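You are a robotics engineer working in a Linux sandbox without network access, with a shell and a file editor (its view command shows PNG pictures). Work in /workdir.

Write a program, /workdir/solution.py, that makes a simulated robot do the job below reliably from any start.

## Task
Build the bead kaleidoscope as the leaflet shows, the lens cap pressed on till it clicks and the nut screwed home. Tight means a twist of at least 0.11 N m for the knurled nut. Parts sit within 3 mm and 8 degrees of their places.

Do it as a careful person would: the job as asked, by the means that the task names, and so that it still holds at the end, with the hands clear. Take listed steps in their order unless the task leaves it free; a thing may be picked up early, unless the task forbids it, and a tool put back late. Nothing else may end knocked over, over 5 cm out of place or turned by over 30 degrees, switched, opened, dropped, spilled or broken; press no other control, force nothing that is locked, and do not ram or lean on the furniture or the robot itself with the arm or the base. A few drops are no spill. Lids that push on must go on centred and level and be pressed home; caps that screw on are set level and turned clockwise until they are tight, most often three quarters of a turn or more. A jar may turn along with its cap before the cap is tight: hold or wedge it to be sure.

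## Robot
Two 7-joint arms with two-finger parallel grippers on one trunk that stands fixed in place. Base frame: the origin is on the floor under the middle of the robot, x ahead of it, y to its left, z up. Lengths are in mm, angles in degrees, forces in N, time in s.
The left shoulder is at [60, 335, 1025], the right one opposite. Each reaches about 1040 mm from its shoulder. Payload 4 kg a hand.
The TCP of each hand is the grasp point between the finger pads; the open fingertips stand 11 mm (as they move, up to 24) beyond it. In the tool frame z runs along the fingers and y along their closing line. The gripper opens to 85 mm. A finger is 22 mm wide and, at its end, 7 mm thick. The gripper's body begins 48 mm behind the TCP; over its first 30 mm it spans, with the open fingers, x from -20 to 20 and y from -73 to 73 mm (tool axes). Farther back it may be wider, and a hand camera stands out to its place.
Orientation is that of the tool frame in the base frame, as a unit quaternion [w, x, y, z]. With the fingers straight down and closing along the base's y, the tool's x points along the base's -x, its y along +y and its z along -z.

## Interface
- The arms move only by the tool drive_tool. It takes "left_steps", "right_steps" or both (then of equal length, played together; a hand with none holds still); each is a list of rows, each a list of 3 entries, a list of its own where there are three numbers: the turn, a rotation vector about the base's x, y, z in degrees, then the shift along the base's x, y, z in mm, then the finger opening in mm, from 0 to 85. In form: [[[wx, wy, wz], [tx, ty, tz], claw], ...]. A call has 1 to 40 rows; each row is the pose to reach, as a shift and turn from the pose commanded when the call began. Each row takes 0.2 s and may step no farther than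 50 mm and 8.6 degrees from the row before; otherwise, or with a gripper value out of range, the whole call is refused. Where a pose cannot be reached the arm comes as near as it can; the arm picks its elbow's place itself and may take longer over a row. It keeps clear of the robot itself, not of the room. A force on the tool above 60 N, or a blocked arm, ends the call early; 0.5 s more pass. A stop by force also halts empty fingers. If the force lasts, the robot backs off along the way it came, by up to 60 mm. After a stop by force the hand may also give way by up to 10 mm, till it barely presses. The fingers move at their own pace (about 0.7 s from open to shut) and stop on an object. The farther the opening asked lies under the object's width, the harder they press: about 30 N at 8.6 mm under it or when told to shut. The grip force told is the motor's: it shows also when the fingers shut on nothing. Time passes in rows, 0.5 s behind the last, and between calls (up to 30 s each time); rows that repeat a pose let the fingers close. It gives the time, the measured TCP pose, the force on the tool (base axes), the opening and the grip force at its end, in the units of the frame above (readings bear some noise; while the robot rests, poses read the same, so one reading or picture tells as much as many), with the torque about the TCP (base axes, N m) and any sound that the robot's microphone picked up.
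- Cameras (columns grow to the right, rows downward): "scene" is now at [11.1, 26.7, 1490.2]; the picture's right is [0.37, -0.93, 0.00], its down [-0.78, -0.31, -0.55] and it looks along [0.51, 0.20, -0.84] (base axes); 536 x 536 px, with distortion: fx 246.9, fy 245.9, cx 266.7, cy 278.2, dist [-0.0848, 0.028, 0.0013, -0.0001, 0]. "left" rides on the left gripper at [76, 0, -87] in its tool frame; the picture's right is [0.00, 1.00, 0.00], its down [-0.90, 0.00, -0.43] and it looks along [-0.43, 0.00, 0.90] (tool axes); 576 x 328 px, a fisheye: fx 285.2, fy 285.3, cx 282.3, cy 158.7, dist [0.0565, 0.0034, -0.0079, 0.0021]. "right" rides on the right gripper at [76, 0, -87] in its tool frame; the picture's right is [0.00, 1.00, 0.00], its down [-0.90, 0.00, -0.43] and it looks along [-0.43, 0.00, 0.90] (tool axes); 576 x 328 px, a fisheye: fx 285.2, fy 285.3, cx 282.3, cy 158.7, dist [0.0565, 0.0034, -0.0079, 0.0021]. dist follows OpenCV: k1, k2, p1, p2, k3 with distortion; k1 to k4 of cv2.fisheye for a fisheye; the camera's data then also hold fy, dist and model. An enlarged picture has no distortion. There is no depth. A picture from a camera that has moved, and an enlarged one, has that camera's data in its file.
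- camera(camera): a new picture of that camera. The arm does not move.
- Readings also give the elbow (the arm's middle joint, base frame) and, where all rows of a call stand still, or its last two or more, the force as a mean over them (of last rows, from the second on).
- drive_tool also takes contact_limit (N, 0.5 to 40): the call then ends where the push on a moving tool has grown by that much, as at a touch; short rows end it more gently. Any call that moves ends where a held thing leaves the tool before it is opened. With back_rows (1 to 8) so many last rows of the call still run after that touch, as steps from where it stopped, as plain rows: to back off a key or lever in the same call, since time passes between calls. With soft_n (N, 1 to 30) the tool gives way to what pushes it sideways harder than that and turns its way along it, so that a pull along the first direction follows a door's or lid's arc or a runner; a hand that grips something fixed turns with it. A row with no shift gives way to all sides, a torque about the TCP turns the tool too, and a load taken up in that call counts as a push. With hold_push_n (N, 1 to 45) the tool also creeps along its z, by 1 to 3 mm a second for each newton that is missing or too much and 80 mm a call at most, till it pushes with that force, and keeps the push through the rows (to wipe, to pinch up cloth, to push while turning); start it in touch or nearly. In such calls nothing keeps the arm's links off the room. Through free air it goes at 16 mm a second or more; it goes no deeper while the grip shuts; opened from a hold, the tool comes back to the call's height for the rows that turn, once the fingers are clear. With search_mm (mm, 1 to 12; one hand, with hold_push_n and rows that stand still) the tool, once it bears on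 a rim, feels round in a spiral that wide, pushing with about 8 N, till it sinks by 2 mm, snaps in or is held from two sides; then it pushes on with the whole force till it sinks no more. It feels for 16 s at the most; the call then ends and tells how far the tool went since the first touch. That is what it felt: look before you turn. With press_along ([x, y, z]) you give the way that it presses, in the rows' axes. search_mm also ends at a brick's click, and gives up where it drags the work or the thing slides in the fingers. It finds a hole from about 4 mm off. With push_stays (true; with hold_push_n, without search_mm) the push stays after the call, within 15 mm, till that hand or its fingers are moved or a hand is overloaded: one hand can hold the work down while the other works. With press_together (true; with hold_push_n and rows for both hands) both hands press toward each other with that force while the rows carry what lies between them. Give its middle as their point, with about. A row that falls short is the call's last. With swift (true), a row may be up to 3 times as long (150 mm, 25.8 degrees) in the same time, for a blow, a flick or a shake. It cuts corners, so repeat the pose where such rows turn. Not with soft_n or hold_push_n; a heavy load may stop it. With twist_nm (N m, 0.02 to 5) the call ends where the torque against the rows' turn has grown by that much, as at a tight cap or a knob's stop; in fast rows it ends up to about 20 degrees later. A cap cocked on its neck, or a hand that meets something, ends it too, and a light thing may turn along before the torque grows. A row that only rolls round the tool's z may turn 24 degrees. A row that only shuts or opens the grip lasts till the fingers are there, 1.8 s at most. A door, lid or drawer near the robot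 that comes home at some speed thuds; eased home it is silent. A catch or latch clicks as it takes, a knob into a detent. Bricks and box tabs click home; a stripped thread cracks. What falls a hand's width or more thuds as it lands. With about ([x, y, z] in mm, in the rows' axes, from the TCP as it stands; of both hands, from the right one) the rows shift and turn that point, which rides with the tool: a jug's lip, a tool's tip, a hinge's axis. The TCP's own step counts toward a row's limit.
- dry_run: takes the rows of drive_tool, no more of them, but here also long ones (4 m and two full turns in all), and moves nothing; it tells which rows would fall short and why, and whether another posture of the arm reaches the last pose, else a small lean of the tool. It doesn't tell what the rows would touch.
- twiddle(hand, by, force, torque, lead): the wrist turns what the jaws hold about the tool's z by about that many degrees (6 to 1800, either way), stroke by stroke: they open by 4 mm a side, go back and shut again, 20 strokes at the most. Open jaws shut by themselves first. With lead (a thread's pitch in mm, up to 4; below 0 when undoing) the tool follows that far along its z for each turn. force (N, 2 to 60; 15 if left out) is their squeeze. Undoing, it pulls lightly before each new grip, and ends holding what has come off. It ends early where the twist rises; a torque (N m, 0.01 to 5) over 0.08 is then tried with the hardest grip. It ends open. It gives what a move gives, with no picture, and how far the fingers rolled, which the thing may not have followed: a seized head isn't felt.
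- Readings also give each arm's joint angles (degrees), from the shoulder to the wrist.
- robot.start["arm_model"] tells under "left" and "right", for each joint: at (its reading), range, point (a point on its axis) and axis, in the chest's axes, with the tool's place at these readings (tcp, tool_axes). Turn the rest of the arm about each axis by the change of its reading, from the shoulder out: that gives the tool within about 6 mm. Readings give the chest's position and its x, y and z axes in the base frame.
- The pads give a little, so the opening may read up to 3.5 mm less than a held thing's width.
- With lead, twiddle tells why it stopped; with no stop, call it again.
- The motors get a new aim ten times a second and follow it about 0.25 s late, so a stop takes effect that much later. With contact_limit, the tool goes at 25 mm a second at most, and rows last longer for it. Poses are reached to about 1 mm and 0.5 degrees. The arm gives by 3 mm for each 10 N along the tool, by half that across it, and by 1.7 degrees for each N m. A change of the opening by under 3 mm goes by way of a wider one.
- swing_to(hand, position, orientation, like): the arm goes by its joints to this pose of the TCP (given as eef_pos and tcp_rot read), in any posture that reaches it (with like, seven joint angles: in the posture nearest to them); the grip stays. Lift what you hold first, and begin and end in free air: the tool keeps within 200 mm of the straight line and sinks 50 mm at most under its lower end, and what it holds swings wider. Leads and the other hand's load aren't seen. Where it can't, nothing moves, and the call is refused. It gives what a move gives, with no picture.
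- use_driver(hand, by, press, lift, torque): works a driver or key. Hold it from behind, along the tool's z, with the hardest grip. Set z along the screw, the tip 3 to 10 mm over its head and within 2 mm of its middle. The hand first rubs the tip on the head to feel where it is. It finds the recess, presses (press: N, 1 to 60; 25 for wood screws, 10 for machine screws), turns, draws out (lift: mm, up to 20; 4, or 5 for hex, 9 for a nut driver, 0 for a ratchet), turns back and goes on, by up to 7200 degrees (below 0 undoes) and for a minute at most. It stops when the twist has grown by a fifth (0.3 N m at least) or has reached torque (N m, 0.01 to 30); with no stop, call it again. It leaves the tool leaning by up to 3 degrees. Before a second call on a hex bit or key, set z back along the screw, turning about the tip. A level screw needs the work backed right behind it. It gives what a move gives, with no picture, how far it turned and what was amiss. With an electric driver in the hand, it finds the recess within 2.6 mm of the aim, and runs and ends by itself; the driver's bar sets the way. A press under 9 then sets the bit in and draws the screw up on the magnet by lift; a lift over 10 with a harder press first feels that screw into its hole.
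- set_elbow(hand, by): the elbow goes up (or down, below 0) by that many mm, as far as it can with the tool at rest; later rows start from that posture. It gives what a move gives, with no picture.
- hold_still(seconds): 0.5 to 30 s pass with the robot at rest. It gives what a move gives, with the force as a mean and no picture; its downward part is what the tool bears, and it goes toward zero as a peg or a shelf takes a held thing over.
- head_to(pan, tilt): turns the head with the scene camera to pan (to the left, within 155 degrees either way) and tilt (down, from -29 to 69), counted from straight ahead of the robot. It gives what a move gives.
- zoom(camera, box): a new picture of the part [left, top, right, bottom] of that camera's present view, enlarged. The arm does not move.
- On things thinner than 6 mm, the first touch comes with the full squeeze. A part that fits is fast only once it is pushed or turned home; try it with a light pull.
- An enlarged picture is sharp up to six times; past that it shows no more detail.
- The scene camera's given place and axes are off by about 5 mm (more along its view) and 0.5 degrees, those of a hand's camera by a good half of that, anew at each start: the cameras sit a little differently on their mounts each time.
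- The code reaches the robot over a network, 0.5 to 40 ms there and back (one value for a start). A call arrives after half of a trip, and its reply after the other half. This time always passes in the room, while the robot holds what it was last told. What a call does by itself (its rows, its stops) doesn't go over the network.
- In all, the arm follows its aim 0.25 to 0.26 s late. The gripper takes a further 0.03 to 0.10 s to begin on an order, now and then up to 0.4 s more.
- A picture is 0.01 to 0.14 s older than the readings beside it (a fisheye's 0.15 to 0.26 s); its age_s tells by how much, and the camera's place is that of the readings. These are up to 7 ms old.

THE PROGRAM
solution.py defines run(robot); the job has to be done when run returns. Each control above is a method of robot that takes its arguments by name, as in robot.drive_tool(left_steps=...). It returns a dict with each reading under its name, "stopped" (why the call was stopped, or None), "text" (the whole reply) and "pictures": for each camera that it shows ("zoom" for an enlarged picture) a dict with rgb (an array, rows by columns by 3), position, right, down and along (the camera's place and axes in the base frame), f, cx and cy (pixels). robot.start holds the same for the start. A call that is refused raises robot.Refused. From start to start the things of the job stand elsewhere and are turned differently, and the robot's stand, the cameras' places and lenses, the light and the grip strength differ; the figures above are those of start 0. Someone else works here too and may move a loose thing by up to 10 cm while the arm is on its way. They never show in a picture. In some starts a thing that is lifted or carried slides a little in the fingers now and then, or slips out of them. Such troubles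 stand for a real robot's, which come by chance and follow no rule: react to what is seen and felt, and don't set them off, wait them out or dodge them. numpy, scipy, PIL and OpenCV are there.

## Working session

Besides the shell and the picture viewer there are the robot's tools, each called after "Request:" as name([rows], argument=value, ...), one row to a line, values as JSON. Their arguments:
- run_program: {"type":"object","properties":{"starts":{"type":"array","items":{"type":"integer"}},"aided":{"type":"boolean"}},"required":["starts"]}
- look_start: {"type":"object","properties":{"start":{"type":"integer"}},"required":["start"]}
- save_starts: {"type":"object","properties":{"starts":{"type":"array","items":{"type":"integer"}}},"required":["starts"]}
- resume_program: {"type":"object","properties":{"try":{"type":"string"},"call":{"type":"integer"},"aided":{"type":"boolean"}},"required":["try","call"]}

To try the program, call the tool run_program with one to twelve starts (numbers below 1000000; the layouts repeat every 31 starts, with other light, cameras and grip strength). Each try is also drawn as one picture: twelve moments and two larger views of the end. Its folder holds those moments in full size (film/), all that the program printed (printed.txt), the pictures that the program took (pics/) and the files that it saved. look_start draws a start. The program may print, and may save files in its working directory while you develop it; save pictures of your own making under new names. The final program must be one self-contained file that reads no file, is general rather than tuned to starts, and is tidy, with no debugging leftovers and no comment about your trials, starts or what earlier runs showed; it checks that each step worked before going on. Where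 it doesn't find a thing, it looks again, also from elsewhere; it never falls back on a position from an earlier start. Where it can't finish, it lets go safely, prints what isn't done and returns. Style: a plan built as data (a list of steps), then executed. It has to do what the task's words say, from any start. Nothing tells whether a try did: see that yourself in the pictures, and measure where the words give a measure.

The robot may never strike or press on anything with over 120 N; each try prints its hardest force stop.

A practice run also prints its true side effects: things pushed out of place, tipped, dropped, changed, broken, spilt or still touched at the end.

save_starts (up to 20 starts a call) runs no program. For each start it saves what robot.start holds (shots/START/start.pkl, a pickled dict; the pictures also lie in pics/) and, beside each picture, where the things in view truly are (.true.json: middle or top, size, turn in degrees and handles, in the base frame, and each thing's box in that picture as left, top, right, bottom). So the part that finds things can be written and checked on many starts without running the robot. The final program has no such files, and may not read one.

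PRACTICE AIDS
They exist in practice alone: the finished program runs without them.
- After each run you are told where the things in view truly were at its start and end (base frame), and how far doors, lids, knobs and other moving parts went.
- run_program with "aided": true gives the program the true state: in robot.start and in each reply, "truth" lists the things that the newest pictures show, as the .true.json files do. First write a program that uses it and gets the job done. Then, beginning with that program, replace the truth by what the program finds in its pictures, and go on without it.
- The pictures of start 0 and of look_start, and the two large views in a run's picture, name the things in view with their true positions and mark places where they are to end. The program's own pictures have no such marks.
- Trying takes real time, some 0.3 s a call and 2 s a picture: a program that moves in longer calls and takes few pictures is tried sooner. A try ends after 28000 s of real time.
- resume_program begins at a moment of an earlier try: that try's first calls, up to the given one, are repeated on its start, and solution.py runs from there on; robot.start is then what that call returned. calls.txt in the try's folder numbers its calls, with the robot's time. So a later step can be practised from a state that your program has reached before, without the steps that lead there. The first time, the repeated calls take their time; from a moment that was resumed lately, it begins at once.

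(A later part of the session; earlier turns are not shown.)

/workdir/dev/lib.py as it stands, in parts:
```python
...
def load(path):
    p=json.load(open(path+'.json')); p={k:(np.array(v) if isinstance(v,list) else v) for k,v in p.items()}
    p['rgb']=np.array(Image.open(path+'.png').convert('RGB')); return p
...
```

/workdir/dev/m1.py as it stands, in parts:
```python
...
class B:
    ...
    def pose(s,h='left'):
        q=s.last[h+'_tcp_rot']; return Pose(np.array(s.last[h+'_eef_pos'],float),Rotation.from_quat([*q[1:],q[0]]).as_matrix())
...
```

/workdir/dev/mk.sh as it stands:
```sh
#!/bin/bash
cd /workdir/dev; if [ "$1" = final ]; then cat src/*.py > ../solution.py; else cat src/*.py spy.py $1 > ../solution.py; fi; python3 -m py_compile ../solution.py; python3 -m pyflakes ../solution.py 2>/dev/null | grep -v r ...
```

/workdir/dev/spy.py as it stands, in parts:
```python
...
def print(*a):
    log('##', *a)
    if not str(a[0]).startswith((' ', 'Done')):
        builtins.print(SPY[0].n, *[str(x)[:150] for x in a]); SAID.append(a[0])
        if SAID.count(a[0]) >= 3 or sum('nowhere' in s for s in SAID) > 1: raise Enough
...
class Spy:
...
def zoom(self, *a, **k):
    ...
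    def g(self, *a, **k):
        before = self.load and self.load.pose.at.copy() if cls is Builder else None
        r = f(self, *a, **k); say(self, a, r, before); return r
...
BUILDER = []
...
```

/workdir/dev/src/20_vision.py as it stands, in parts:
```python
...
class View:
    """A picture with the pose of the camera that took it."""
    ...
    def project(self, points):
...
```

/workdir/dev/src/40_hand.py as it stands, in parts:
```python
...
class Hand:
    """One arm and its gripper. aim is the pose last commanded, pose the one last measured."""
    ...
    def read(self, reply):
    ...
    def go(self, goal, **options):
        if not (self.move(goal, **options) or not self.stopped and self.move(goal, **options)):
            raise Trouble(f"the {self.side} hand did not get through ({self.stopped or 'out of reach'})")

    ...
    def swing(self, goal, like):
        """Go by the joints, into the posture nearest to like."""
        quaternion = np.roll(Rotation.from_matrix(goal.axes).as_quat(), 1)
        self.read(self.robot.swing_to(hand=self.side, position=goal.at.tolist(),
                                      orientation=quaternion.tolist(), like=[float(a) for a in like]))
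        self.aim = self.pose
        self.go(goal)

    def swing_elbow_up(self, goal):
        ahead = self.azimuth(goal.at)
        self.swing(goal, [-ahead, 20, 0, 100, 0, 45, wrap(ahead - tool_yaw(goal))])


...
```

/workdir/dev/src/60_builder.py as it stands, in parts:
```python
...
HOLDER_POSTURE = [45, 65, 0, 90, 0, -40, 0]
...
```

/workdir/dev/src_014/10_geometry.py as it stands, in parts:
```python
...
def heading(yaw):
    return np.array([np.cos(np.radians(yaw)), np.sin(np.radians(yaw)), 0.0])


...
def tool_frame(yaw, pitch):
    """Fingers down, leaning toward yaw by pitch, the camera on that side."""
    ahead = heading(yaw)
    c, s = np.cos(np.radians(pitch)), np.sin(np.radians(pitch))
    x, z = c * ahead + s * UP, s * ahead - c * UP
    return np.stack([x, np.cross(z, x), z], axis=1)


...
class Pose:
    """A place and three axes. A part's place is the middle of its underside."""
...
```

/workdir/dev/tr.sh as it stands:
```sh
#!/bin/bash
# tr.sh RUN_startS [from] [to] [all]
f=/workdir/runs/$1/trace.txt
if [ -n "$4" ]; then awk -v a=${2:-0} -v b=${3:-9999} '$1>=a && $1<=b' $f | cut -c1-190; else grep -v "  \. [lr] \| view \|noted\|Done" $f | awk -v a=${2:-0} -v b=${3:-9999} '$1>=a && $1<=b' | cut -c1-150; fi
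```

```bash
cd /workdir/dev; ./tr.sh 025_start69 168 205 all | cut -c1-185
```

```text
168  327 1366  . l 2 [589.1, 364.7, 764.7] F [0.6, 0.2, 0.2] Tz 0.0 w 26.3 32.6 j [-1 48  4 88 -5 43 -2]  
169  328 1367  . l 4 [589.7, 365.0, 774.4] F [0.8, 0.2, -0.9] Tz -0.02 w 26.3 32.8 j [-1 48  4 88 -5 45 -2]  
169  328 1367 TOOK knurled nut p0 l2 t0 y10 [ 1.5  0.  25.6] w 26.3
170  330 1369  . l 7 [590.2, 365.2, 944.8] F [-0.5, 0.8, 0.0] Tz 0.02 w 26.3 33.3 j [-1 35  5 77 -3 68 -3]  
171  332 1371  . l 6 [704.3, 334.3, 940.4] F [-0.7, 0.5, -0.7] Tz -0.01 w 26.3 32.9 j [  2  52   8  45  -6  84 -19]  
172  332 1392 view 34 line_up
172  332 1392 load [ 1.2 -0.2 25.6] moved [-0.3 -0.2 -0. ] [705.4 335.  914.8] 12 (err, ([ 0.4,  0. , -0.2]), , tilt, 0)
172  332 1392 seat [727.3 341.9 739.1] match 0.88 [700.8 331.1 739.1] 22 (err, ([-0.5,  0.8,  0.1]), -1, tilt, 0)
173  336 1396  . r 14 [599.4, 225.9, 906.6] F [0.5, 1.1, 0.0] Tz -0.01 w 61.5 0.0 j [ 34  53 -19  98  -8 -38  20]  
174  337 1397  . r 6 [651.6, 278.3, 817.0] F [-0.1, 0.3, 0.1] Tz 0.01 w 61.5 0.0 j [ 36  68 -17  79  -5 -34  20]  
175  341 1401  . r 4 (conta, 5) [695.4, 325.4, 790.3] F [0.0, 0.2, -0.1] Tz -0.01 w 61.5 0.0 j [ 39  77 -16  60  -6 -24  21]  
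176  342 1403  . r 2 [695.6, 325.2, 790.5] F [0.4, -0.4, 0.2] Tz -0.03 w 33.8 36.6 j [ 39  77 -16  60  -6 -24  21]  
177  343 1405  . l 2 [704.1, 333.6, 940.2] F [0.2, 1.0, 0.8] Tz 0.0 w 26.3 32.7 j [  3  52   8  45  -6  84 -19]  
178  343 1428 view 35 line_up
178  343 1429 load [ 1.7  0.1 25.6] moved [0.5 0.4 0. ] [705.8 334.2 914.6] 13 (err, ([-0.2,  0.2,  0.6]), , tilt, 0)
178  343 1429 seat [727.2 342.9 739.1] match 0.88 [700.8 332.1 739.1] 22 (err, ([-0.5,  0.8,  0.1]), -1, tilt, 0)
179  345 1433  . l 3 [724.8, 344.0, 937.4] F [0.4, 0.9, -1.3] Tz 0.02 w 26.3 32.7 j [  1  56   8  36  -7  88 -19]  
180  346 1435  . l 2 (conta, 3) [725.2, 342.8, 931.5] F [0.0, 0.8, -0.1] Tz -0.04 w 26.3 32.8 j [  1  56   8  37  -7  87 -19]  
181  346 1437  . l 2 [725.2, 342.8, 933.7] F [-0.5, 0.5, -1.0] Tz -0.01 w 26.3 33.1 j [  1  56   8  37  -7  87 -19]  
182  350 1442  . l 20 (conta, 3) [725.5, 341.8, 917.6] F [0.0, -0.4, 0.3] Tz 0.0 w 26.3 32.6 j [  1  57   8  39  -7  85 -19] in row 12 (left hand): the force on the tool changed 
182  350 1442 lowered True height 152.9 (([727., 342., 892.]), -70.0, 0) (([700.3, 331.3, 739. ]), 23.0, 0)
183  353 1453  . l 15 [728.2, 342.0, 917.5] F [1.8, 3.0, -1.1] Tz -0.21 w 26.3 33.2 j [   7   58   28   38  -23   88 -131]  
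184  362 1486  . l 36 (twist, 0.08) [728.9, 346.9, 917.1] F [1.8, 3.2, 2.3] Tz 0.02 w 26.3 32.8 j [ -7  59 -20  36  18  87 134]  
185  365 1497  . l 13 (conta, 6) [728.1, 345.5, 917.6] F [1.7, 3.6, -4.5] Tz -0.01 w 26.3 32.4 j [ -7  59 -20  35  18  88 134]  
186  366 1499  . l 2 [726.1, 343.9, 925.4] F [-1.2, 1.0, -13.9] Tz 0.01 w 26.3 32.6 j [ -6  60 -20  32  17  91 135]  
187  372 1517  . l 29 [724.5, 341.7, 925.8] F [-5.9, -0.7, -12.2] Tz -0.02 w 26.8 33.5 j [-1 58  1 34 -1 89  1]  
188  374 1521  . l 6 [702.5, 330.1, 930.8] F [1.3, 1.8, -15.3] Tz -0.02 w 26.8 33.9 j [  2  52   5  46  -4  82 -21]  
189  374 1531 view 36 line_up
189  374 1532 load [ 1.5 -0.  31.6] moved [-0.2 -0.2  6. ] [703.9 330.9 899.2] 13 (err, ([-3.1, -2.1, -0.8]), , tilt, 11)
189  374 1532 ## start the knurled nut on its thread: the tube is not where it was seen
190  377 1538  . r 2 [695.2, 329.0, 802.1] F [0.3, 1.4, 0.1] Tz 0.0 w 61.8 0.1 j [ 39  76 -16  60  -6 -25  21]  
191  378 1543  . r 7 [650.9, 277.7, 815.4] F [-0.6, 0.0, 0.5] Tz -0.01 w 61.8 0.1 j [ 36  68 -17  79  -5 -35  20]  
192  380 1546  . r 6 [598.9, 223.0, 903.5] F [-0.2, -0.8, -0.5] Tz 0.01 w 61.8 0.2 j [ 34  53 -18  98  -7 -38  19]  
193  384 1555  . r 14 [640.8, -108.2, 1025.3] F [-0.5, -0.1, 0.2] Tz 0.0 w 61.8 0.1 j [  9  25 -15 124  -6 -37  10]  
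194  384 1561  . l 2 [703.1, 331.1, 948.3] F [0.0, -0.1, -5.8] Tz -0.02 w 26.8 33.2 j [  1  51   5  44  -4  84 -21]  
195  386 1563  . l 2 [703.2, 330.9, 949.7] F [0.2, 0.2, -6.9] Tz 0.01 w 26.8 33.9 j [  1  51   5  44  -4  85 -21]  
196  388 1569  . l 9 [622.6, 234.7, 950.2] F [0.5, -0.5, -6.4] Tz -0.01 w 26.8 33.6 j [ 8 40 -3 67  2 73 -1]  
197  390 1574  . l 12 [640.1, 234.0, 897.8] F [-0.8, 0.3, 1.8] Tz -0.01 w 6.7 0.0 j [ 8 42 -2 74  2 60 -2] in row 8 (left hand): the force on the tool passed i 
197  390 1574 ## start the knurled nut on its thread: the left hand did not get through (stopped in row 8 (left hand): the force on the tool passed its limit at 83 N (the readings are f
198  391 1577  . l 3 [639.0, 232.6, 948.0] F [0.1, 1.3, 0.0] Tz 0.0 w 15.8 0.0 j [ 8 39 -2 69  2 67 -1]  
199  394 1578  . l 11 [632.0, 297.2, 948.8] F [0.2, -0.9, -0.2] Tz 0.02 w 85.3 0.1 j [ 26  30  20  93  11  40 -50]  
200  394 1589 view 37 look_at_tube
201  395 1590  . l 5 [624.6, 279.2, 1044.7] F [0.8, 1.1, -1.2] Tz -0.01 w 85.3 0.1 j [ 29  24  20  82  12  57 -51]  
202  396 1591  . l 2 [625.2, 279.9, 1048.7] F [-0.1, 0.5, 0.7] Tz -0.03 w 85.3 0.1 j [ 28  24  20  82  12  57 -50]  
203  396 1601 view 38 overlook
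203  396 1602 noted
204  400 1605  . l 9 [443.3, 411.2, 1048.1] F [0.3, 0.2, -0.5] Tz -0.03 w 85.3 0.2 j [ 28  -1  25 113  24  53 -59]  
205  400 1618 view 39 overlook
205  400 1619 noted
```

```bash
cd /workdir/dev; ./tr.sh 025_start74 134 160 all | cut -c1-185; ./tr.sh 025_start70 96 112 all | cut -c1-185
```

```text
134  260 1132  . l 2 (conta, 3) [611.3, 281.1, 941.7] F [-0.8, -1.5, -0.7] Tz 0.01 w 17.5 20.6 j [ 44  26  42 112 -11  14 -16]  
135  260 1139  . l 2 [610.4, 280.6, 943.9] F [-0.9, 0.4, -1.3] Tz -0.01 w 17.5 21.4 j [ 45  26  42 112 -10  14 -17]  
136  267 1151  . l 31 (conta, 3) [610.6, 281.0, 902.4] F [-0.7, -1.0, 0.3] Tz 0.0 w 17.5 20.6 j [ 40  30  36 115 -13   7 -16] in row 30 (left hand): the force on the tool changed 
136  267 1151 lowered True height 127.6 (([617., 283., 868.]), 40.0, 0) (([589.2, 275.5, 739. ]), 15.0, 0)
137  268 1152  . l 2 [610.6, 281.0, 902.4] F [-0.2, 0.0, 0.4] Tz -0.03 w 29.8 0.1 j [ 40  30  36 115 -13   7 -16]  
138  269 1153  . l 3 [610.9, 282.8, 944.1] F [-1.0, -0.9, 0.1] Tz -0.02 w 29.8 0.1 j [ 44  26  42 113 -10  14 -16]  
139  271 1154  . l 5 [517.4, 249.1, 947.3] F [-0.1, 0.2, -0.5] Tz -0.01 w 84.8 0.1 j [ 64  24  57 114  -7  33 -34]  
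140  273 1156  . l 0 [518.4, 249.2, 948.2] F [0.4, -0.1, -0.1] Tz -0.01 w 84.8 0.1 j [ 33  17  14 112  25  36 -66]  
141  274 1162  . l 2 [518.4, 249.2, 948.3] F [-0.4, 0.6, 0.3] Tz -0.01 w 84.8 0.1 j [ 33  17  14 112  25  36 -66]  
142  274 1188 view 26 look_at_tube
142  274 1189 SEATED red wheel True [590.6 274.7 738.9] 15 (err, ([ 1.4, -0.8, -0.1]), 0, tilt, 0) (([617., 283., 868.]), 40.0, 0)
142  274 1189 ## Done: put the red wheel on the axle
143  277 1191  . l 7 [628.2, 248.7, 1048.4] F [-0.4, -0.8, 0.3] Tz 0.04 w 84.8 0.1 j [ 26  25  12  80  16  59 -54]  
144  277 1216 view 27 overlook
144  277 1217 noted (knurled nut, ([707, 296, 739]))
144  277 1217 found knurled nut [707.5 296.3 738.9] 0 (err, ([ 1.5, -0.7, -0.1]), , tilt, 0)
145  279 1219  . l 9 [707.6, 296.7, 927.2] F [-0.9, 0.7, -0.9] Tz -0.01 w 42.3 0.0 j [ 2 53 -2 44  2 82 -4]  
146  285 1225  . l 6 (conta, 6) [707.1, 296.5, 790.8] F [-0.6, -0.2, -0.2] Tz 0.03 w 42.3 0.0 j [ 2 60 -2 56  2 64 -4]  
147  285 1253 view 28 look_closely
147  285 1254 close True knurled nut [706.4 296.8 738.9] 0 (err, ([ 0.4, -0.2, -0.1]), , tilt, 0)
148  287 1257  . l 2 [706.4, 296.9, 787.0] F [0.1, -1.1, 2.5] Tz 0.03 w 42.3 0.1 j [ 2 60 -2 56  2 64 -4]  
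149  288 1260  . l 8 (conta, 4) [706.9, 296.8, 786.8] F [-1.1, -1.0, 2.0] Tz -0.02 w 42.3 0.2 j [ 2 60 -2 56  2 64 -4] in row 4 (left hand): the force on the tool changed  
149  288 1260 ## start the knurled nut on its thread: the fingers met something on their way down to the knurled nut
150  289 1268  . l 2 [706.8, 296.8, 786.7] F [0.0, 0.9, 2.3] Tz 0.03 w 54.4 0.0 j [ 2 60 -2 55  2 64 -4]  
151  291 1271  . l 7 [705.8, 295.6, 937.2] F [-0.2, 0.5, 0.3] Tz 0.03 w 54.4 0.0 j [ 2 53 -2 43  1 84 -4]  
151  291 1271 SEATED knurled nut False [590.6 274.7 738.9] 15 (err, ([ 1.4, -0.8, -0.1]), 0, tilt, 0) (([706., 297., 739.]), 32.0, 0)
152  294 1273  . l 9 [518.9, 246.7, 948.4] F [0.7, -0.9, -1.3] Tz 0.0 w 85.2 0.0 j [ 45  18  28 113  17  34 -58]  
153  294 1304 view 29 look_at_tube
153  294 1305 TUBE [589.1 274.2 738.9] 17 (err, ([-0.2, -1.3, -0.1]), 2, tilt, 0)
154  296 1307  . l 7 [628.4, 248.9, 1048.6] F [0.4, 0.1, 0.2] Tz -0.03 w 85.2 0.2 j [ 35  25  26  81   8  58 -48]  
155  296 1332 view 30 overlook
155  296 1332 noted (knurled nut, ([708, 296, 739]))
155  296 1332 found knurled nut [707.7 296.3 738.9] 0 (err, ([ 1.7, -0.7, -0.1]), , tilt, 0)
156  299 1335  . l 9 [707.4, 296.3, 928.6] F [-0.6, -0.3, 0.2] Tz -0.02 w 42.2 0.0 j [ 6 53  8 45 -7 83  0]  
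157  305 1340  . l 6 (conta, 6) [706.7, 296.2, 789.2] F [-0.3, 0.8, -0.5] Tz 0.01 w 42.2 0.0 j [ 6 60  8 56 -7 64  1]  
158  305 1371 view 31 look_closely
158  305 1372 close True knurled nut [706.1 296.8 738.9] 0 (err, ([ 0.1, -0.2, -0.1]), , tilt, 0)
159  307 1374  . l 2 [706.5, 296.7, 786.9] F [0.1, 0.2, 5.0] Tz 0.04 w 42.2 0.0 j [ 6 60  7 56 -7 64  1]  
160  308 1377  . l 8 (conta, 4) [706.8, 296.6, 787.1] F [0.0, 0.2, 2.3] Tz 0.01 w 42.2 0.0 j [ 6 60  7 56 -7 64  1] in row 4 (left hand): the force on the tool changed  
160  308 1377 ## start the knurled nut on its thread: the fingers met something on their way down to the knurled nut
 96  173  671  . l 4 [583.1, 283.3, 940.6] F [0.1, -0.4, 0.2] Tz 0.0 w 52.9 0.0 j [ 65  36  70 116 -45  22   6]  
 97  175  672  . l 4 [517.8, 254.8, 948.6] F [-0.8, 0.0, 0.8] Tz 0.03 w 85.1 0.0 j [ 75  36  81 114 -37  40  -6]  
 98  178  675  . l 0 [518.5, 253.5, 948.4] F [0.5, 0.7, 0.2] Tz 0.02 w 85.1 0.1 j [ 33  17  14 112  25  36 -65]  
 99  179  682  . l 2 [518.6, 255.5, 947.4] F [0.4, 0.5, 0.0] Tz -0.01 w 85.1 0.1 j [ 33  17  15 113  25  35 -66]  
100  179  709 view 15 look_at_tube
100  179  710 SEATED lens cap True [588.  285.9 738.7] 22 (err, ([ 0.7,  0.6, -0.3]), 0, tilt, 0) (([588., 286., 831.]), 159.0, 0)
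100  179  710 ## Done: set the lens cap on the tube
101  181  711  . l 4 [582.7, 284.6, 932.5] F [0.1, 0.4, 0.9] Tz -0.05 w 28.3 0.1 j [ 37  23  26 116  41  17 -75]  
102  184  714  . l 3 (conta, 5) [581.4, 284.2, 875.1] F [0.4, 1.3, 1.0] Tz 0.0 w 28.3 0.1 j [ 44  32  36 120  43   4 -82]  
103  190  724  . l 36 (conta, 22) [582.4, 283.7, 866.4] F [0.3, -0.6, 1.9] Tz 0.05 w 39.0 5.2 j [ 45  34  38 120  42   3 -82] in row 28 (left hand): the force on the tool changed snap
104  191  731  . l 2 [582.2, 285.1, 868.1] F [-1.2, -0.9, -0.6] Tz 0.04 w 28.0 0.1 j [ 45  34  38 120  43   3 -82] in row 1 (left hand): the held thing left the tool;  
104  191  731 ## press the lens cap on till it clicks: the left hand did not get through (stopped in row 1 (left hand): the held thing left the tool; the commanded pose is now the measu
105  192  733  . l 2 [582.1, 285.2, 868.0] F [0.5, -0.3, -0.1] Tz -0.01 w 40.1 0.1 j [ 45  34  38 120  43   3 -82]  
106  194  734  . l 4 [582.5, 286.4, 942.9] F [-0.2, -0.2, -1.6] Tz -0.03 w 40.1 0.1 j [ 38  22  26 115  39  19 -73]  
106  194  734 ## Done: press the lens cap on till it clicks
107  195  735  . l 4 [517.7, 254.9, 947.6] F [0.1, -0.7, 0.0] Tz 0.0 w 85.3 0.1 j [ 34  17  16 113  24  35 -65]  
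108  195  763 view 16 look_at_tube
108  195  763 TUBE [588.2 285.7 738.7] 23 (err, ([ 0.9,  0.4, -0.3]), 1, tilt, 0)
109  197  765  . l 6 [495.4, 339.9, 1048.1] F [-0.6, -0.5, -0.3] Tz -0.01 w 85.3 0.0 j [ 31   7  20 105  22  55 -65]  
110  197  785 view 17 overlook
110  197  786 noted (spacer collar, ([563, 400, 739]))
110  197  786 found spacer collar [563.3 400.  738.7] 0 (err, ([ 0.3, -1. , -0.3]), , tilt, 0)
111  200  789  . l 8 [555.8, 398.7, 932.4] F [0.3, -0.2, 0.7] Tz 0.01 w 29.6 0.1 j [ -5  17   2 124  21   3 -24]  
112  206  794  . l 6 (conta, 6) [556.1, 399.2, 791.6] F [-0.1, 0.6, -0.2] Tz -0.02 w 29.6 0.2 j [  5  40  17 132  16 -27 -22]  
```

View /workdir/runs/025_start74/film.png

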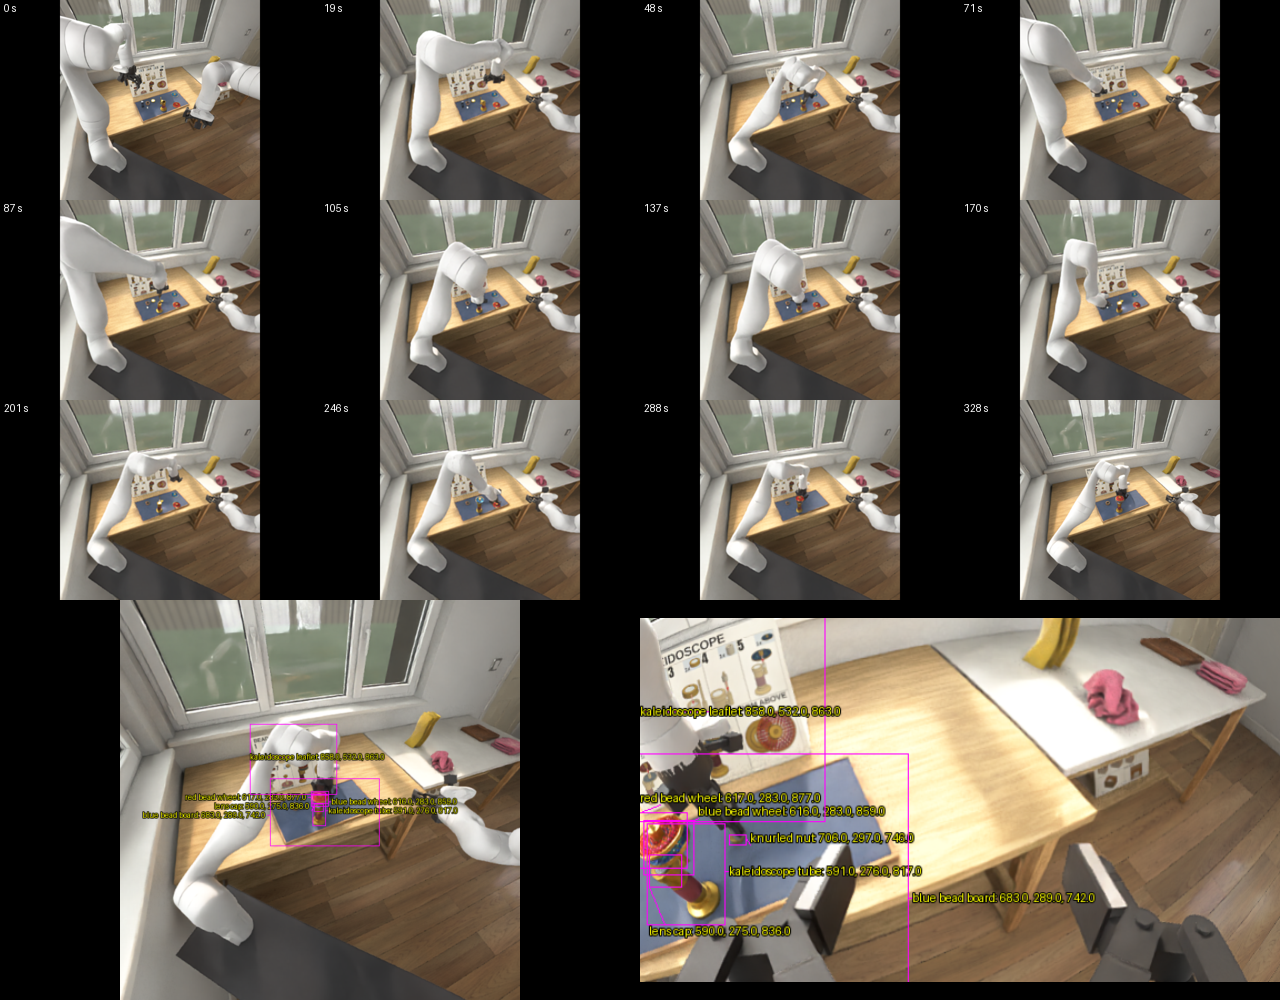

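```bash
cd /workdir/dev; ls ../runs/025_start74/film ../runs/025_start74/pics | head -30; ./tr.sh 025_start74 160 172 all | cut -c1-150
```

```text
../runs/025_start74/film:
00_0s.png
01_19s.png
02_48s.png
03_71s.png
04_87s.png
05_105s.png
06_137s.png
07_170s.png
08_201s.png
09_246s.png
10_288s.png
11_328s.png

../runs/025_start74/pics:
000_left.json
000_left.png
000_right.json
000_right.png
000_scene.json
000_scene.png
008_zoom.json
008_zoom.png
010_zoom.json
010_zoom.png
013_zoom.json
013_zoom.png
015_zoom.json
015_zoom.png
018_zoom.json
160  308 1377  . l 8 (conta, 4) [706.8, 296.6, 787.1] F [0.0, 0.2, 2.3] Tz 0.01 w 42.2 0.0 j [ 6 60  7 56 -7 64  1] in row 4 (left hand): the force on
160  308 1377 ## start the knurled nut on its thread: the fingers met something on their way down to the knurled nut
161  309 1380  . l 2 [705.8, 296.7, 787.3] F [1.6, 0.1, 2.7] Tz 0.01 w 54.0 0.0 j [ 6 60  7 56 -7 64  1]  
162  311 1382  . l 7 [705.6, 296.4, 937.4] F [-0.2, -0.2, 0.8] Tz 0.02 w 54.0 0.1 j [ 6 52  8 45 -6 83  0]  
162  311 1382 SEATED knurled nut False [589.1 274.2 738.9] 17 (err, ([-0.2, -1.3, -0.1]), 2, tilt, 0) (([706., 297., 739.]), 32.0, 0)
163  314 1384  . l 9 [517.8, 247.8, 948.9] F [0.1, 0.0, 0.7] Tz -0.01 w 84.6 0.0 j [ 53  19  39 113  11  33 -52]  
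164  314 1412 view 32 look_at_tube
164  314 1412 TUBE [590.  273.1 738.9] 18 (err, ([ 0.8, -2.4, -0.1]), 3, tilt, 0)
165  316 1414  . l 7 [626.7, 248.2, 1048.1] F [-0.4, 0.4, -0.2] Tz -0.01 w 84.6 0.1 j [ 41  27  36  81   3  57 -44]  
166  316 1443 view 33 overlook
166  316 1444 noted (knurled nut, ([707, 297, 739]))
166  316 1444 found knurled nut [707.5 296.7 738.9] 0 (err, ([ 1.5, -0.3, -0.1]), , tilt, 0)
167  319 1445  . l 9 [706.8, 296.3, 928.8] F [-0.1, 0.4, 0.4] Tz 0.01 w 42.2 0.0 j [  8  53  16  45 -12  83   3]  
168  325 1449  . l 6 (conta, 6) [706.3, 296.0, 791.7] F [-0.2, -0.3, -0.4] Tz 0.02 w 42.3 0.2 j [  9  60  16  56 -15  65   5]  
169  325 1471 view 34 look_closely
169  325 1471 close True knurled nut [706.3 296.1 738.9] 0 (err, ([ 0.3, -0.9, -0.1]), , tilt, 0)
170  326 1473  . l 2 [705.7, 295.5, 787.0] F [0.5, -0.5, 2.1] Tz -0.03 w 42.5 0.1 j [  9  60  16  57 -15  65   5]  
171  328 1475  . l 8 (conta, 4) [706.0, 296.1, 787.1] F [-0.4, 0.5, 2.6] Tz -0.01 w 42.5 0.0 j [  9  60  16  56 -15  65   5] in row 3 (left hand): the
171  328 1475 ## start the knurled nut on its thread: the fingers met something on their way down to the knurled nut
```

```bash
cd /workdir/dev; python3 - <<'EOF'
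import cv2,numpy as np,json
a=cv2.imread('/workdir/runs/025_start74/film/10_288s.png'); print(a.shape)
h,w=a.shape[:2]
c=cv2.resize(a[int(h*.28):int(h*.62),int(w*.33):int(w*.67)],(620,620),interpolation=cv2.INTER_CUBIC)
b=cv2.imread('/workdir/runs/025_start74/pics/000_scene.png')
d=cv2.resize(b[int(536*.42):int(536*.76),int(536*.54):int(536*.88)],(620,620),interpolation=cv2.INTER_CUBIC)
cv2.imwrite('/workdir/pics/m.png',np.hstack([c,d]))
EOF
ls /workdir/pics | head -30; ls /workdir/runs | awk -F_ '{print $1}' | uniq | tr '\n' ' '
```

```text
(400, 640, 3)
all.png
m.png
m2.png
002 003 004 005 006 007 008 010 011 012 013 014 015 016 017 018 019 020 021 022 023 024 025 
```

View /workdir/pics/m.png

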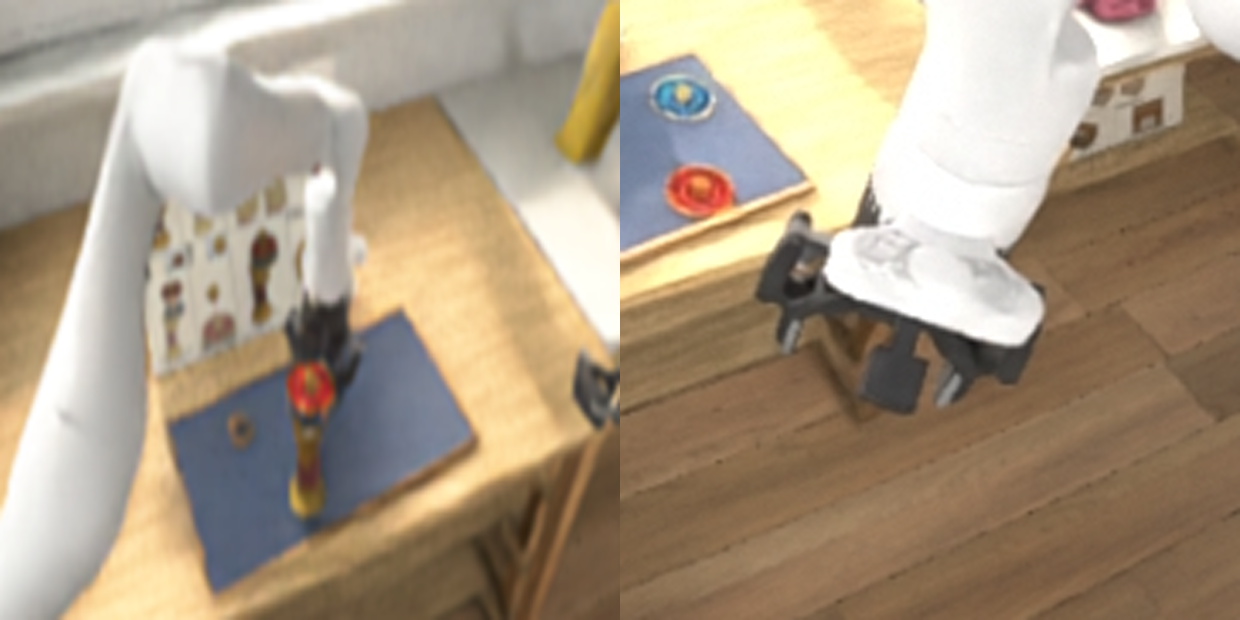

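```bash
cd /workdir/dev; cat > /tmp/hh.py <<'EOF'

def _run(spy):
    h = Hand(spy, 'left'); g = Hand(spy, 'right'); out = []
    g.swing(Pose(g.shoulder + 620 * heading(10), tool_frame(10, 68)), HOLDER_POSTURE)
    spy.head_to(pan=20, tilt=25)
    for yaw in (110, 20, -70):
        h.opening = 42.
        goal = Pose(np.array([400., 200, 1180]), tool_frame(yaw, 0))
        h.swing_elbow_up(goal) if yaw == 110 else h.go(goal)
        pic = spy.camera(camera='scene')['pictures']['scene']
        px = View(pic).project(h.pose([0, 0, -90]))
        z = spy.zoom(camera='scene', box=[int(px[0]-65), int(px[1]-65), int(px[0]+65), int(px[1]+65)])['pictures']['zoom']
        out.append((z, h.pose.at, h.pose.axes))
    pickle.dump(out, open('hand.pkl', 'wb'))
    BUILDER.append(type('x', (), dict(twist=0)))
EOF
./mk.sh /tmp/hh.py
```

```text
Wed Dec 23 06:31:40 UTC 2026
```

Request:
run_program(starts=[74], aided=true)

```text
start 74: the program ran to its end; ended at 24 s after 13 calls; force stops 0; side effects: none; picture: runs/026_start74/film.png
truly, at the start (base frame, mm): kaleidoscope tube middle [621.0, 247.0, 817.0], turned 116.0 degrees; mirror prism middle [558.0, 438.0, 778.0], turned 172.0 degrees; spacer collar middle [568.0, 391.0, 746.0], turned -97.0 degrees; blue bead wheel middle [859.0, 210.0, 747.0], turned -41.0 degrees; red bead wheel middle [721.0, 145.0, 747.0], turned 9.0 degrees; lens cap middle [674.0, 383.0, 745.0], turned 151.0 degrees; knurled nut middle [706.0, 297.0, 746.0], turned 32.0 degrees; blue bead board middle [683.0, 289.0, 742.0], turned -41.0 degrees
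truly, at the end (base frame, mm): kaleidoscope tube middle [621.0, 247.0, 817.0], turned 116.0 degrees; mirror prism middle [558.0, 438.0, 778.0], turned 172.0 degrees; spacer collar middle [568.0, 391.0, 746.0], turned -97.0 degrees; blue bead wheel middle [859.0, 210.0, 747.0], turned -41.0 degrees; red bead wheel middle [721.0, 145.0, 747.0], turned 9.0 degrees; lens cap middle [674.0, 383.0, 745.0], turned 151.0 degrees; knurled nut middle [706.0, 297.0, 746.0], turned 32.0 degrees
twist 0.00 wall 46
```

```bash
cd /workdir/dev; ./mk.sh; cat > hv.py <<'EOF'
import pickle,glob
exec(''.join(open(f).read() for f in sorted(glob.glob('src/*.py'))))
ims=[]
for z,at,ax in pickle.load(open('/workdir/runs/026_start74/hand.pkl','rb')):
    v=View(z); P=Pose(at,ax); im=cv2.cvtColor(z['rgb'],cv2.COLOR_RGB2BGR); k=620/im.shape[0]; im=cv2.resize(im,(620,620))
    im=(255*(im/255.)**0.6).astype(np.uint8)
    side=abs((v.pose.at-at)@ax[:,1])>abs((v.pose.at-at)@ax[:,0])
    for a in range(-80,101,20):
        for b in range(-200,21,20):
            p=v.project(P([a,0,b] if side else [0,a,b]))*k
            cv2.circle(im,tuple(p.astype(int)),2,(0,0,255) if a==0 or b%100==0 else (0,200,0),-1)
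    ims.append(im)
cv2.imwrite('/workdir/pics/m.png',np.hstack(ims))
EOF
python3 hv.py
```

```text
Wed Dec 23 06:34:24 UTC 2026
```

View /workdir/pics/m.png

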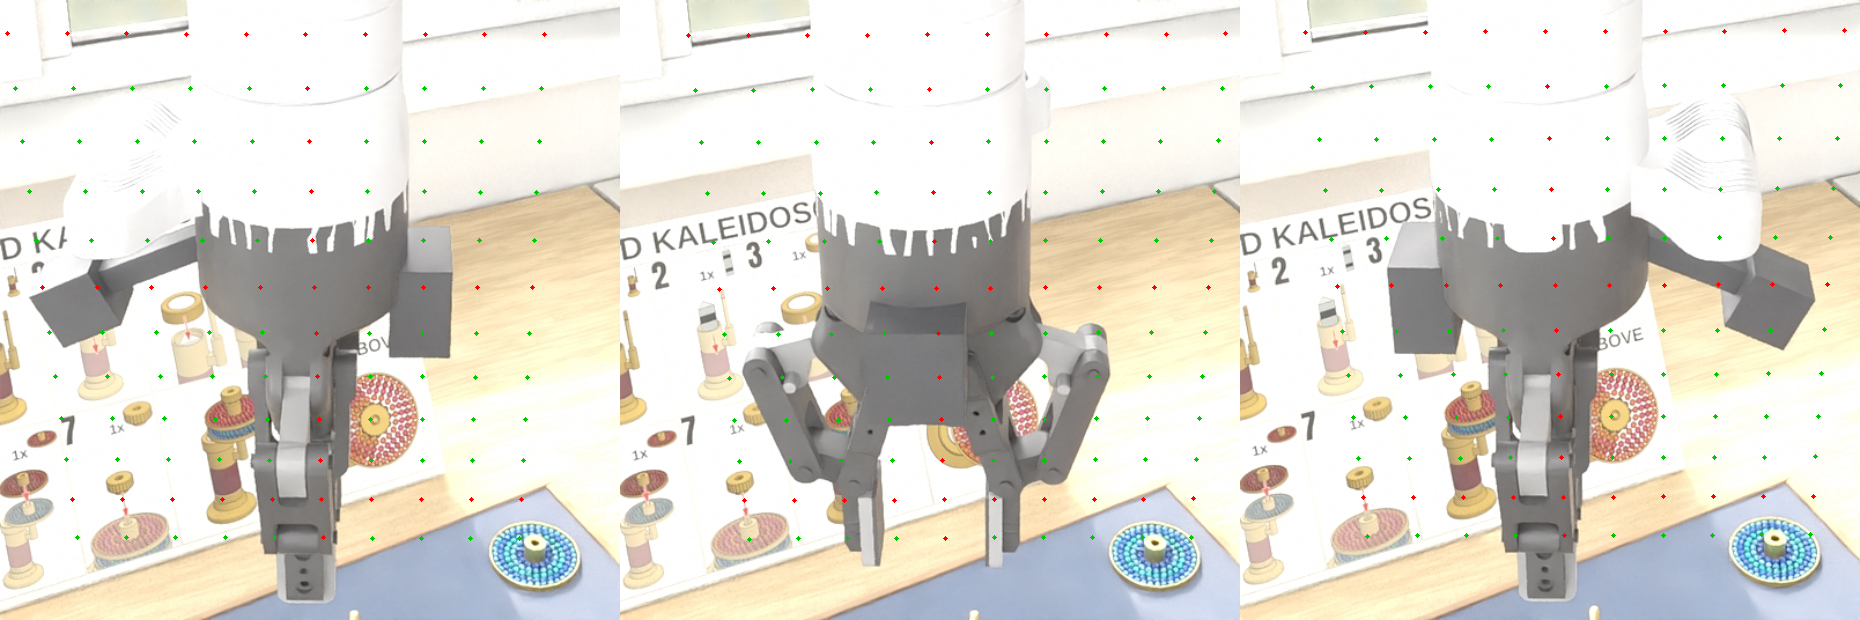

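```bash
cd /workdir/dev; grep -h "conta, 22" ../runs/02[125]_start*/trace.txt | sed 's/.*l \([0-9]*\) (conta, 22) \[.*, \([0-9.]*\)\] F \(\[[^]]*\]\) .* w \([0-9.]*\) \([0-9.]*\) j.*\] \(.*\)/\1 z\2 w\4 g\5 \6/' | sed 's/(left hand): the force on the tool changed//; s/in row/r/' | tr '\n' '|' | fold -w 200; echo; grep -h "TOOK.* t[1-9]" ../runs/0{17,21,22,25}_start*/trace.txt | awk '{print $5,$6,$7,$8,$9}' | sort | uniq -c
```

```text
36 z867.9 w28.0 g0.3 r 32  snap|36 z867.9 w28.4 g0.7 r 28  snap|36 z868.1 w27.6 g0.0 r 30  snap|36 z868.0 w27.7 g0.1 r 35  snap|36 z868.1 w28.1 g0.1 r 33  snap|36 z867.7 w28.5 g0.0 r 29  snap|36 z868.
4 w18.2 g0.1 r 26  snap|36 z867.9 w28.1 g0.2 r 30  snap|36 z868.1 w28.1 g0.0 r 35  snap|36 z867.9 w28.5 g0.1 r 34  snap|36 z868.2 w27.3 g0.1 r 30  snap|36 z868.0 w27.4 g0.0 r 34  snap|36 z868.0 w27.9 
g0.4 r 36  snap|36 z868.1 w28.5 g0.0 r 32  snap|36 z868.1 w28.4 g0.5 r 33  snap|36 z868.1 w27.8 g0.3 r 34  snap|36 z868.0 w27.9 g0.1 r 29  snap|36 z867.7 w27.5 g0.7 r 34  snap|36 z868.0 w27.9 g0.9 r 2
9  snap|36 z868.0 w27.6 g0.5 r 32  snap|36 z868.2 w28.4 g0.3 r 35  snap|36 z867.9 w27.6 g0.1 r 29  snap|36 z867.8 w28.1 g0.4 r 31  snap|36 z868.0 w28.0 g0.0 r 31  snap|36 z867.9 w27.9 g0.0 r 32  snap|
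36 z868.1 w27.9 g0.1 r 36  snap|36 z868.1 w28.0 g0.2 r 33  snap|36 z868.0 w28.5 g0.1 r 31  snap|36 z868.0 w28.2 g0.1 r 36  snap|36 z866.4 w39.0 g5.2 r 28  snap|36 z868.1 w28.1 g0.3 r 29  snap|36 z868.
0 w27.9 g0.3 r 31  snap|36 z868.1 w28.0 g0.4 r 34  snap|36 z868.0 w27.9 g0.6 r 31  snap|
      1 knurled nut#1 p0 l7 t72
     25 mirror prism#1 p-18 l0 t90
```

```bash
cd /workdir/dev; ./tr.sh 025_start69 197 400; grep "view.*look_at_tube" ../runs/025_start69/trace.txt | tail -8 | tr '\n' '|'; cat lib.py t12.py
```

```text
197  390 1574 ## start the knurled nut on its thread: the left hand did not get through (stopped in row 8 (left hand): the force on the tool passed it
209  405 1655 found tube [626.9 237.7 739.1] -8 (err, ([0.7, 2.4, 0.1]), 1, tilt, 0)
211  408 1669 TUBE [626.4 236.3 739.1] -10 (err, ([0.2, 1. , 0.1]), -1, tilt, 0)
291  764 2681 ## start the knurled nut on its thread: the knurled nut is nowhere to be seen
292  772 2686 SEATED knurled nut False [626.4 236.3 739.1] -10 (err, ([0.2, 1. , 0.1]), -1, tilt, 0) (([654., 231., 891.]), 125.0, 0)
294  774 2700 TUBE [626.6 236.5 739.1] -10 (err, ([0.4, 1.2, 0.1]), -1, tilt, 0)
374 1132 3588 ## start the knurled nut on its thread: the knurled nut is nowhere to be seen
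 71  144  583 view 15 look_at_tube| 95  183  745 view 19 look_at_tube|120  235  951 view 23 look_at_tube|140  273 1120 view 27 look_at_tube|160  310 1291 view 31 look_at_tube|200  394 1589 view 37 look_at_tube|211  408 1668 view 42 look_at_tube|294  774 2700 view 81 look_at_tube|import glob,os,json,pickle,sys,time
_d=os.path.dirname(os.path.abspath(__file__))
exec(''.join(open(f).read() for f in sorted(glob.glob(_d+'/src/*.py'))))
from PIL import Image
np.set_printoptions(precision=2,suppress=True,linewidth=170)
def load(path):
    p=json.load(open(path+'.json')); p={k:(np.array(v) if isinstance(v,list) else v) for k,v in p.items()}
    p['rgb']=np.array(Image.open(path+'.png').convert('RGB')); return p
def draw(view,outlines,sc=1,box=None,col=(255,0,0)):
    box=box or (0,0,view.rgb.shape[1],view.rgb.shape[0])
    im=cv2.resize(view.lens['rgb'][box[1]:box[3],box[0]:box[2]],None,fx=sc,fy=sc,interpolation=cv2.INTER_CUBIC).copy()
    for o in outlines:
        for u in (view.project(o.points)-box[:2]+.5)*sc-.5:
            if np.abs(u).max()<1e4: cv2.circle(im,tuple(map(int,u.round())),1 if sc>1.5 else 0,col,-1)
    return im
def show(ims,cols,name='m'):
    h=max(i.shape[0] for i in ims);w=max(i.shape[1] for i in ims)
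    M=np.zeros((h*((len(ims)+cols-1)//cols),w*cols,3),np.uint8)
    for k,i in enumerate(ims): M[k//cols*h:k//cols*h+i.shape[0],k%cols*w:k%cols*w+i.shape[1]]=i
    Image.fromarray(M).save('/workdir/pics/'+name+'.png')
def lv(path):
    d=pickle.load(open(path,'rb')); p=dict(d['lens']); p['rgb']=cv2.imdecode(d['png'],1)
    v=View(p,Pose(d['at'],d['axes'])); v.truth=d['truth']; v.tcp=Pose(*d['tcp']); v.width=d['width']; v.call=d.get('call'); [v.hide(v.tcp(f)) for f in finger_corners(v.width)]; return v
def true_pose(t):
    at=np.array([*t['centre'][:2],t['foot_top_z'][0]],float)
    if 'prism' in t['name']: at-=3.3*heading(t['yaw'])
    if 'tube' in t['name']: at-=1.85*heading(t['yaw'])
    return standing(at,t['yaw'])
def key(p): return p.name + ('#%d' % postures(p).index(p) if p in FALLEN_PARTS else '')
PARTS={key(p):p for p in (TUBE,RING,*LOOSE_PARTS,*FALLEN_PARTS)}
NAMES = {TUBE: 'kaleidoscope tube', PRISM: 'mirror prism', CAP: 'lens cap', COLLAR: 'spacer collar', BLUE_WHEEL: 'blue bead wheel', RED_WHEEL: 'red bead wheel', NUT: 'knurled nut'}
def lvs(path):
    v=lv(path); d=pickle.load(open(path,'rb')); st=d['state']; v.by=d['by']; v.path=path
    v.bench=b=Bench(Pose(*st['board'])); b.fitted=[PARTS[n] for n in st['fitted']]; b.places={PARTS[n]:Pose(*x) for n,x in st['places'].items()}
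    v.load=st['load'] and (PARTS[st['load'][0]],Pose(*st['load'][1:]))
    v.tp=lambda p: true_pose(v.truth[NAMES[p]]) if NAMES[p] in v.truth else None
    return v
def views(pat,by=None):
    for f in sorted(glob.glob('/workdir/runs/'+pat+'/view*.pkl')):
        if by is None or pickle.load(open(f,'rb'))['by'] in by: yield lvs(f)
from lib import *
ims=[]
run=sys.argv[1]; calls=list(map(int,sys.argv[2].split(',')))
for v in views(run):
    if v.call not in calls: continue
    b=v.bench
    O=[p.outline.placed(x) for p,x in b.places.items()]
    if v.load: O.append(v.load[0].outline.placed(v.tcp*v.load[1]))
    print(v.call,v.by)
    ims.append(draw(v,O,sc=int(sys.argv[4] if len(sys.argv)>4 else 450)/v.rgb.shape[0]))
show(ims,int(sys.argv[3]))
```

```bash
cd /workdir/dev; grep "noted (" ../runs/025_start69/trace.txt | awk '$1>200' | cut -c1-150
```

```text
207  402 1636 noted (tube, ([620, 235, 739]))
209  405 1655 noted (tube, ([627, 238, 739]))
237  521 2017 noted (knurled nut#3, ([844, 462, 730]))
263  639 2367 noted (knurled nut#3, ([845, 462, 730]))
291  764 2681 noted (knurled nut#3, ([845, 462, 730]))
320  887 3011 noted (knurled nut#3, ([846, 460, 730]))
348 1014 3322 noted (knurled nut#3, ([845, 462, 730]))
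374 1132 3588 noted (knurled nut#3, ([845, 462, 730]))
```

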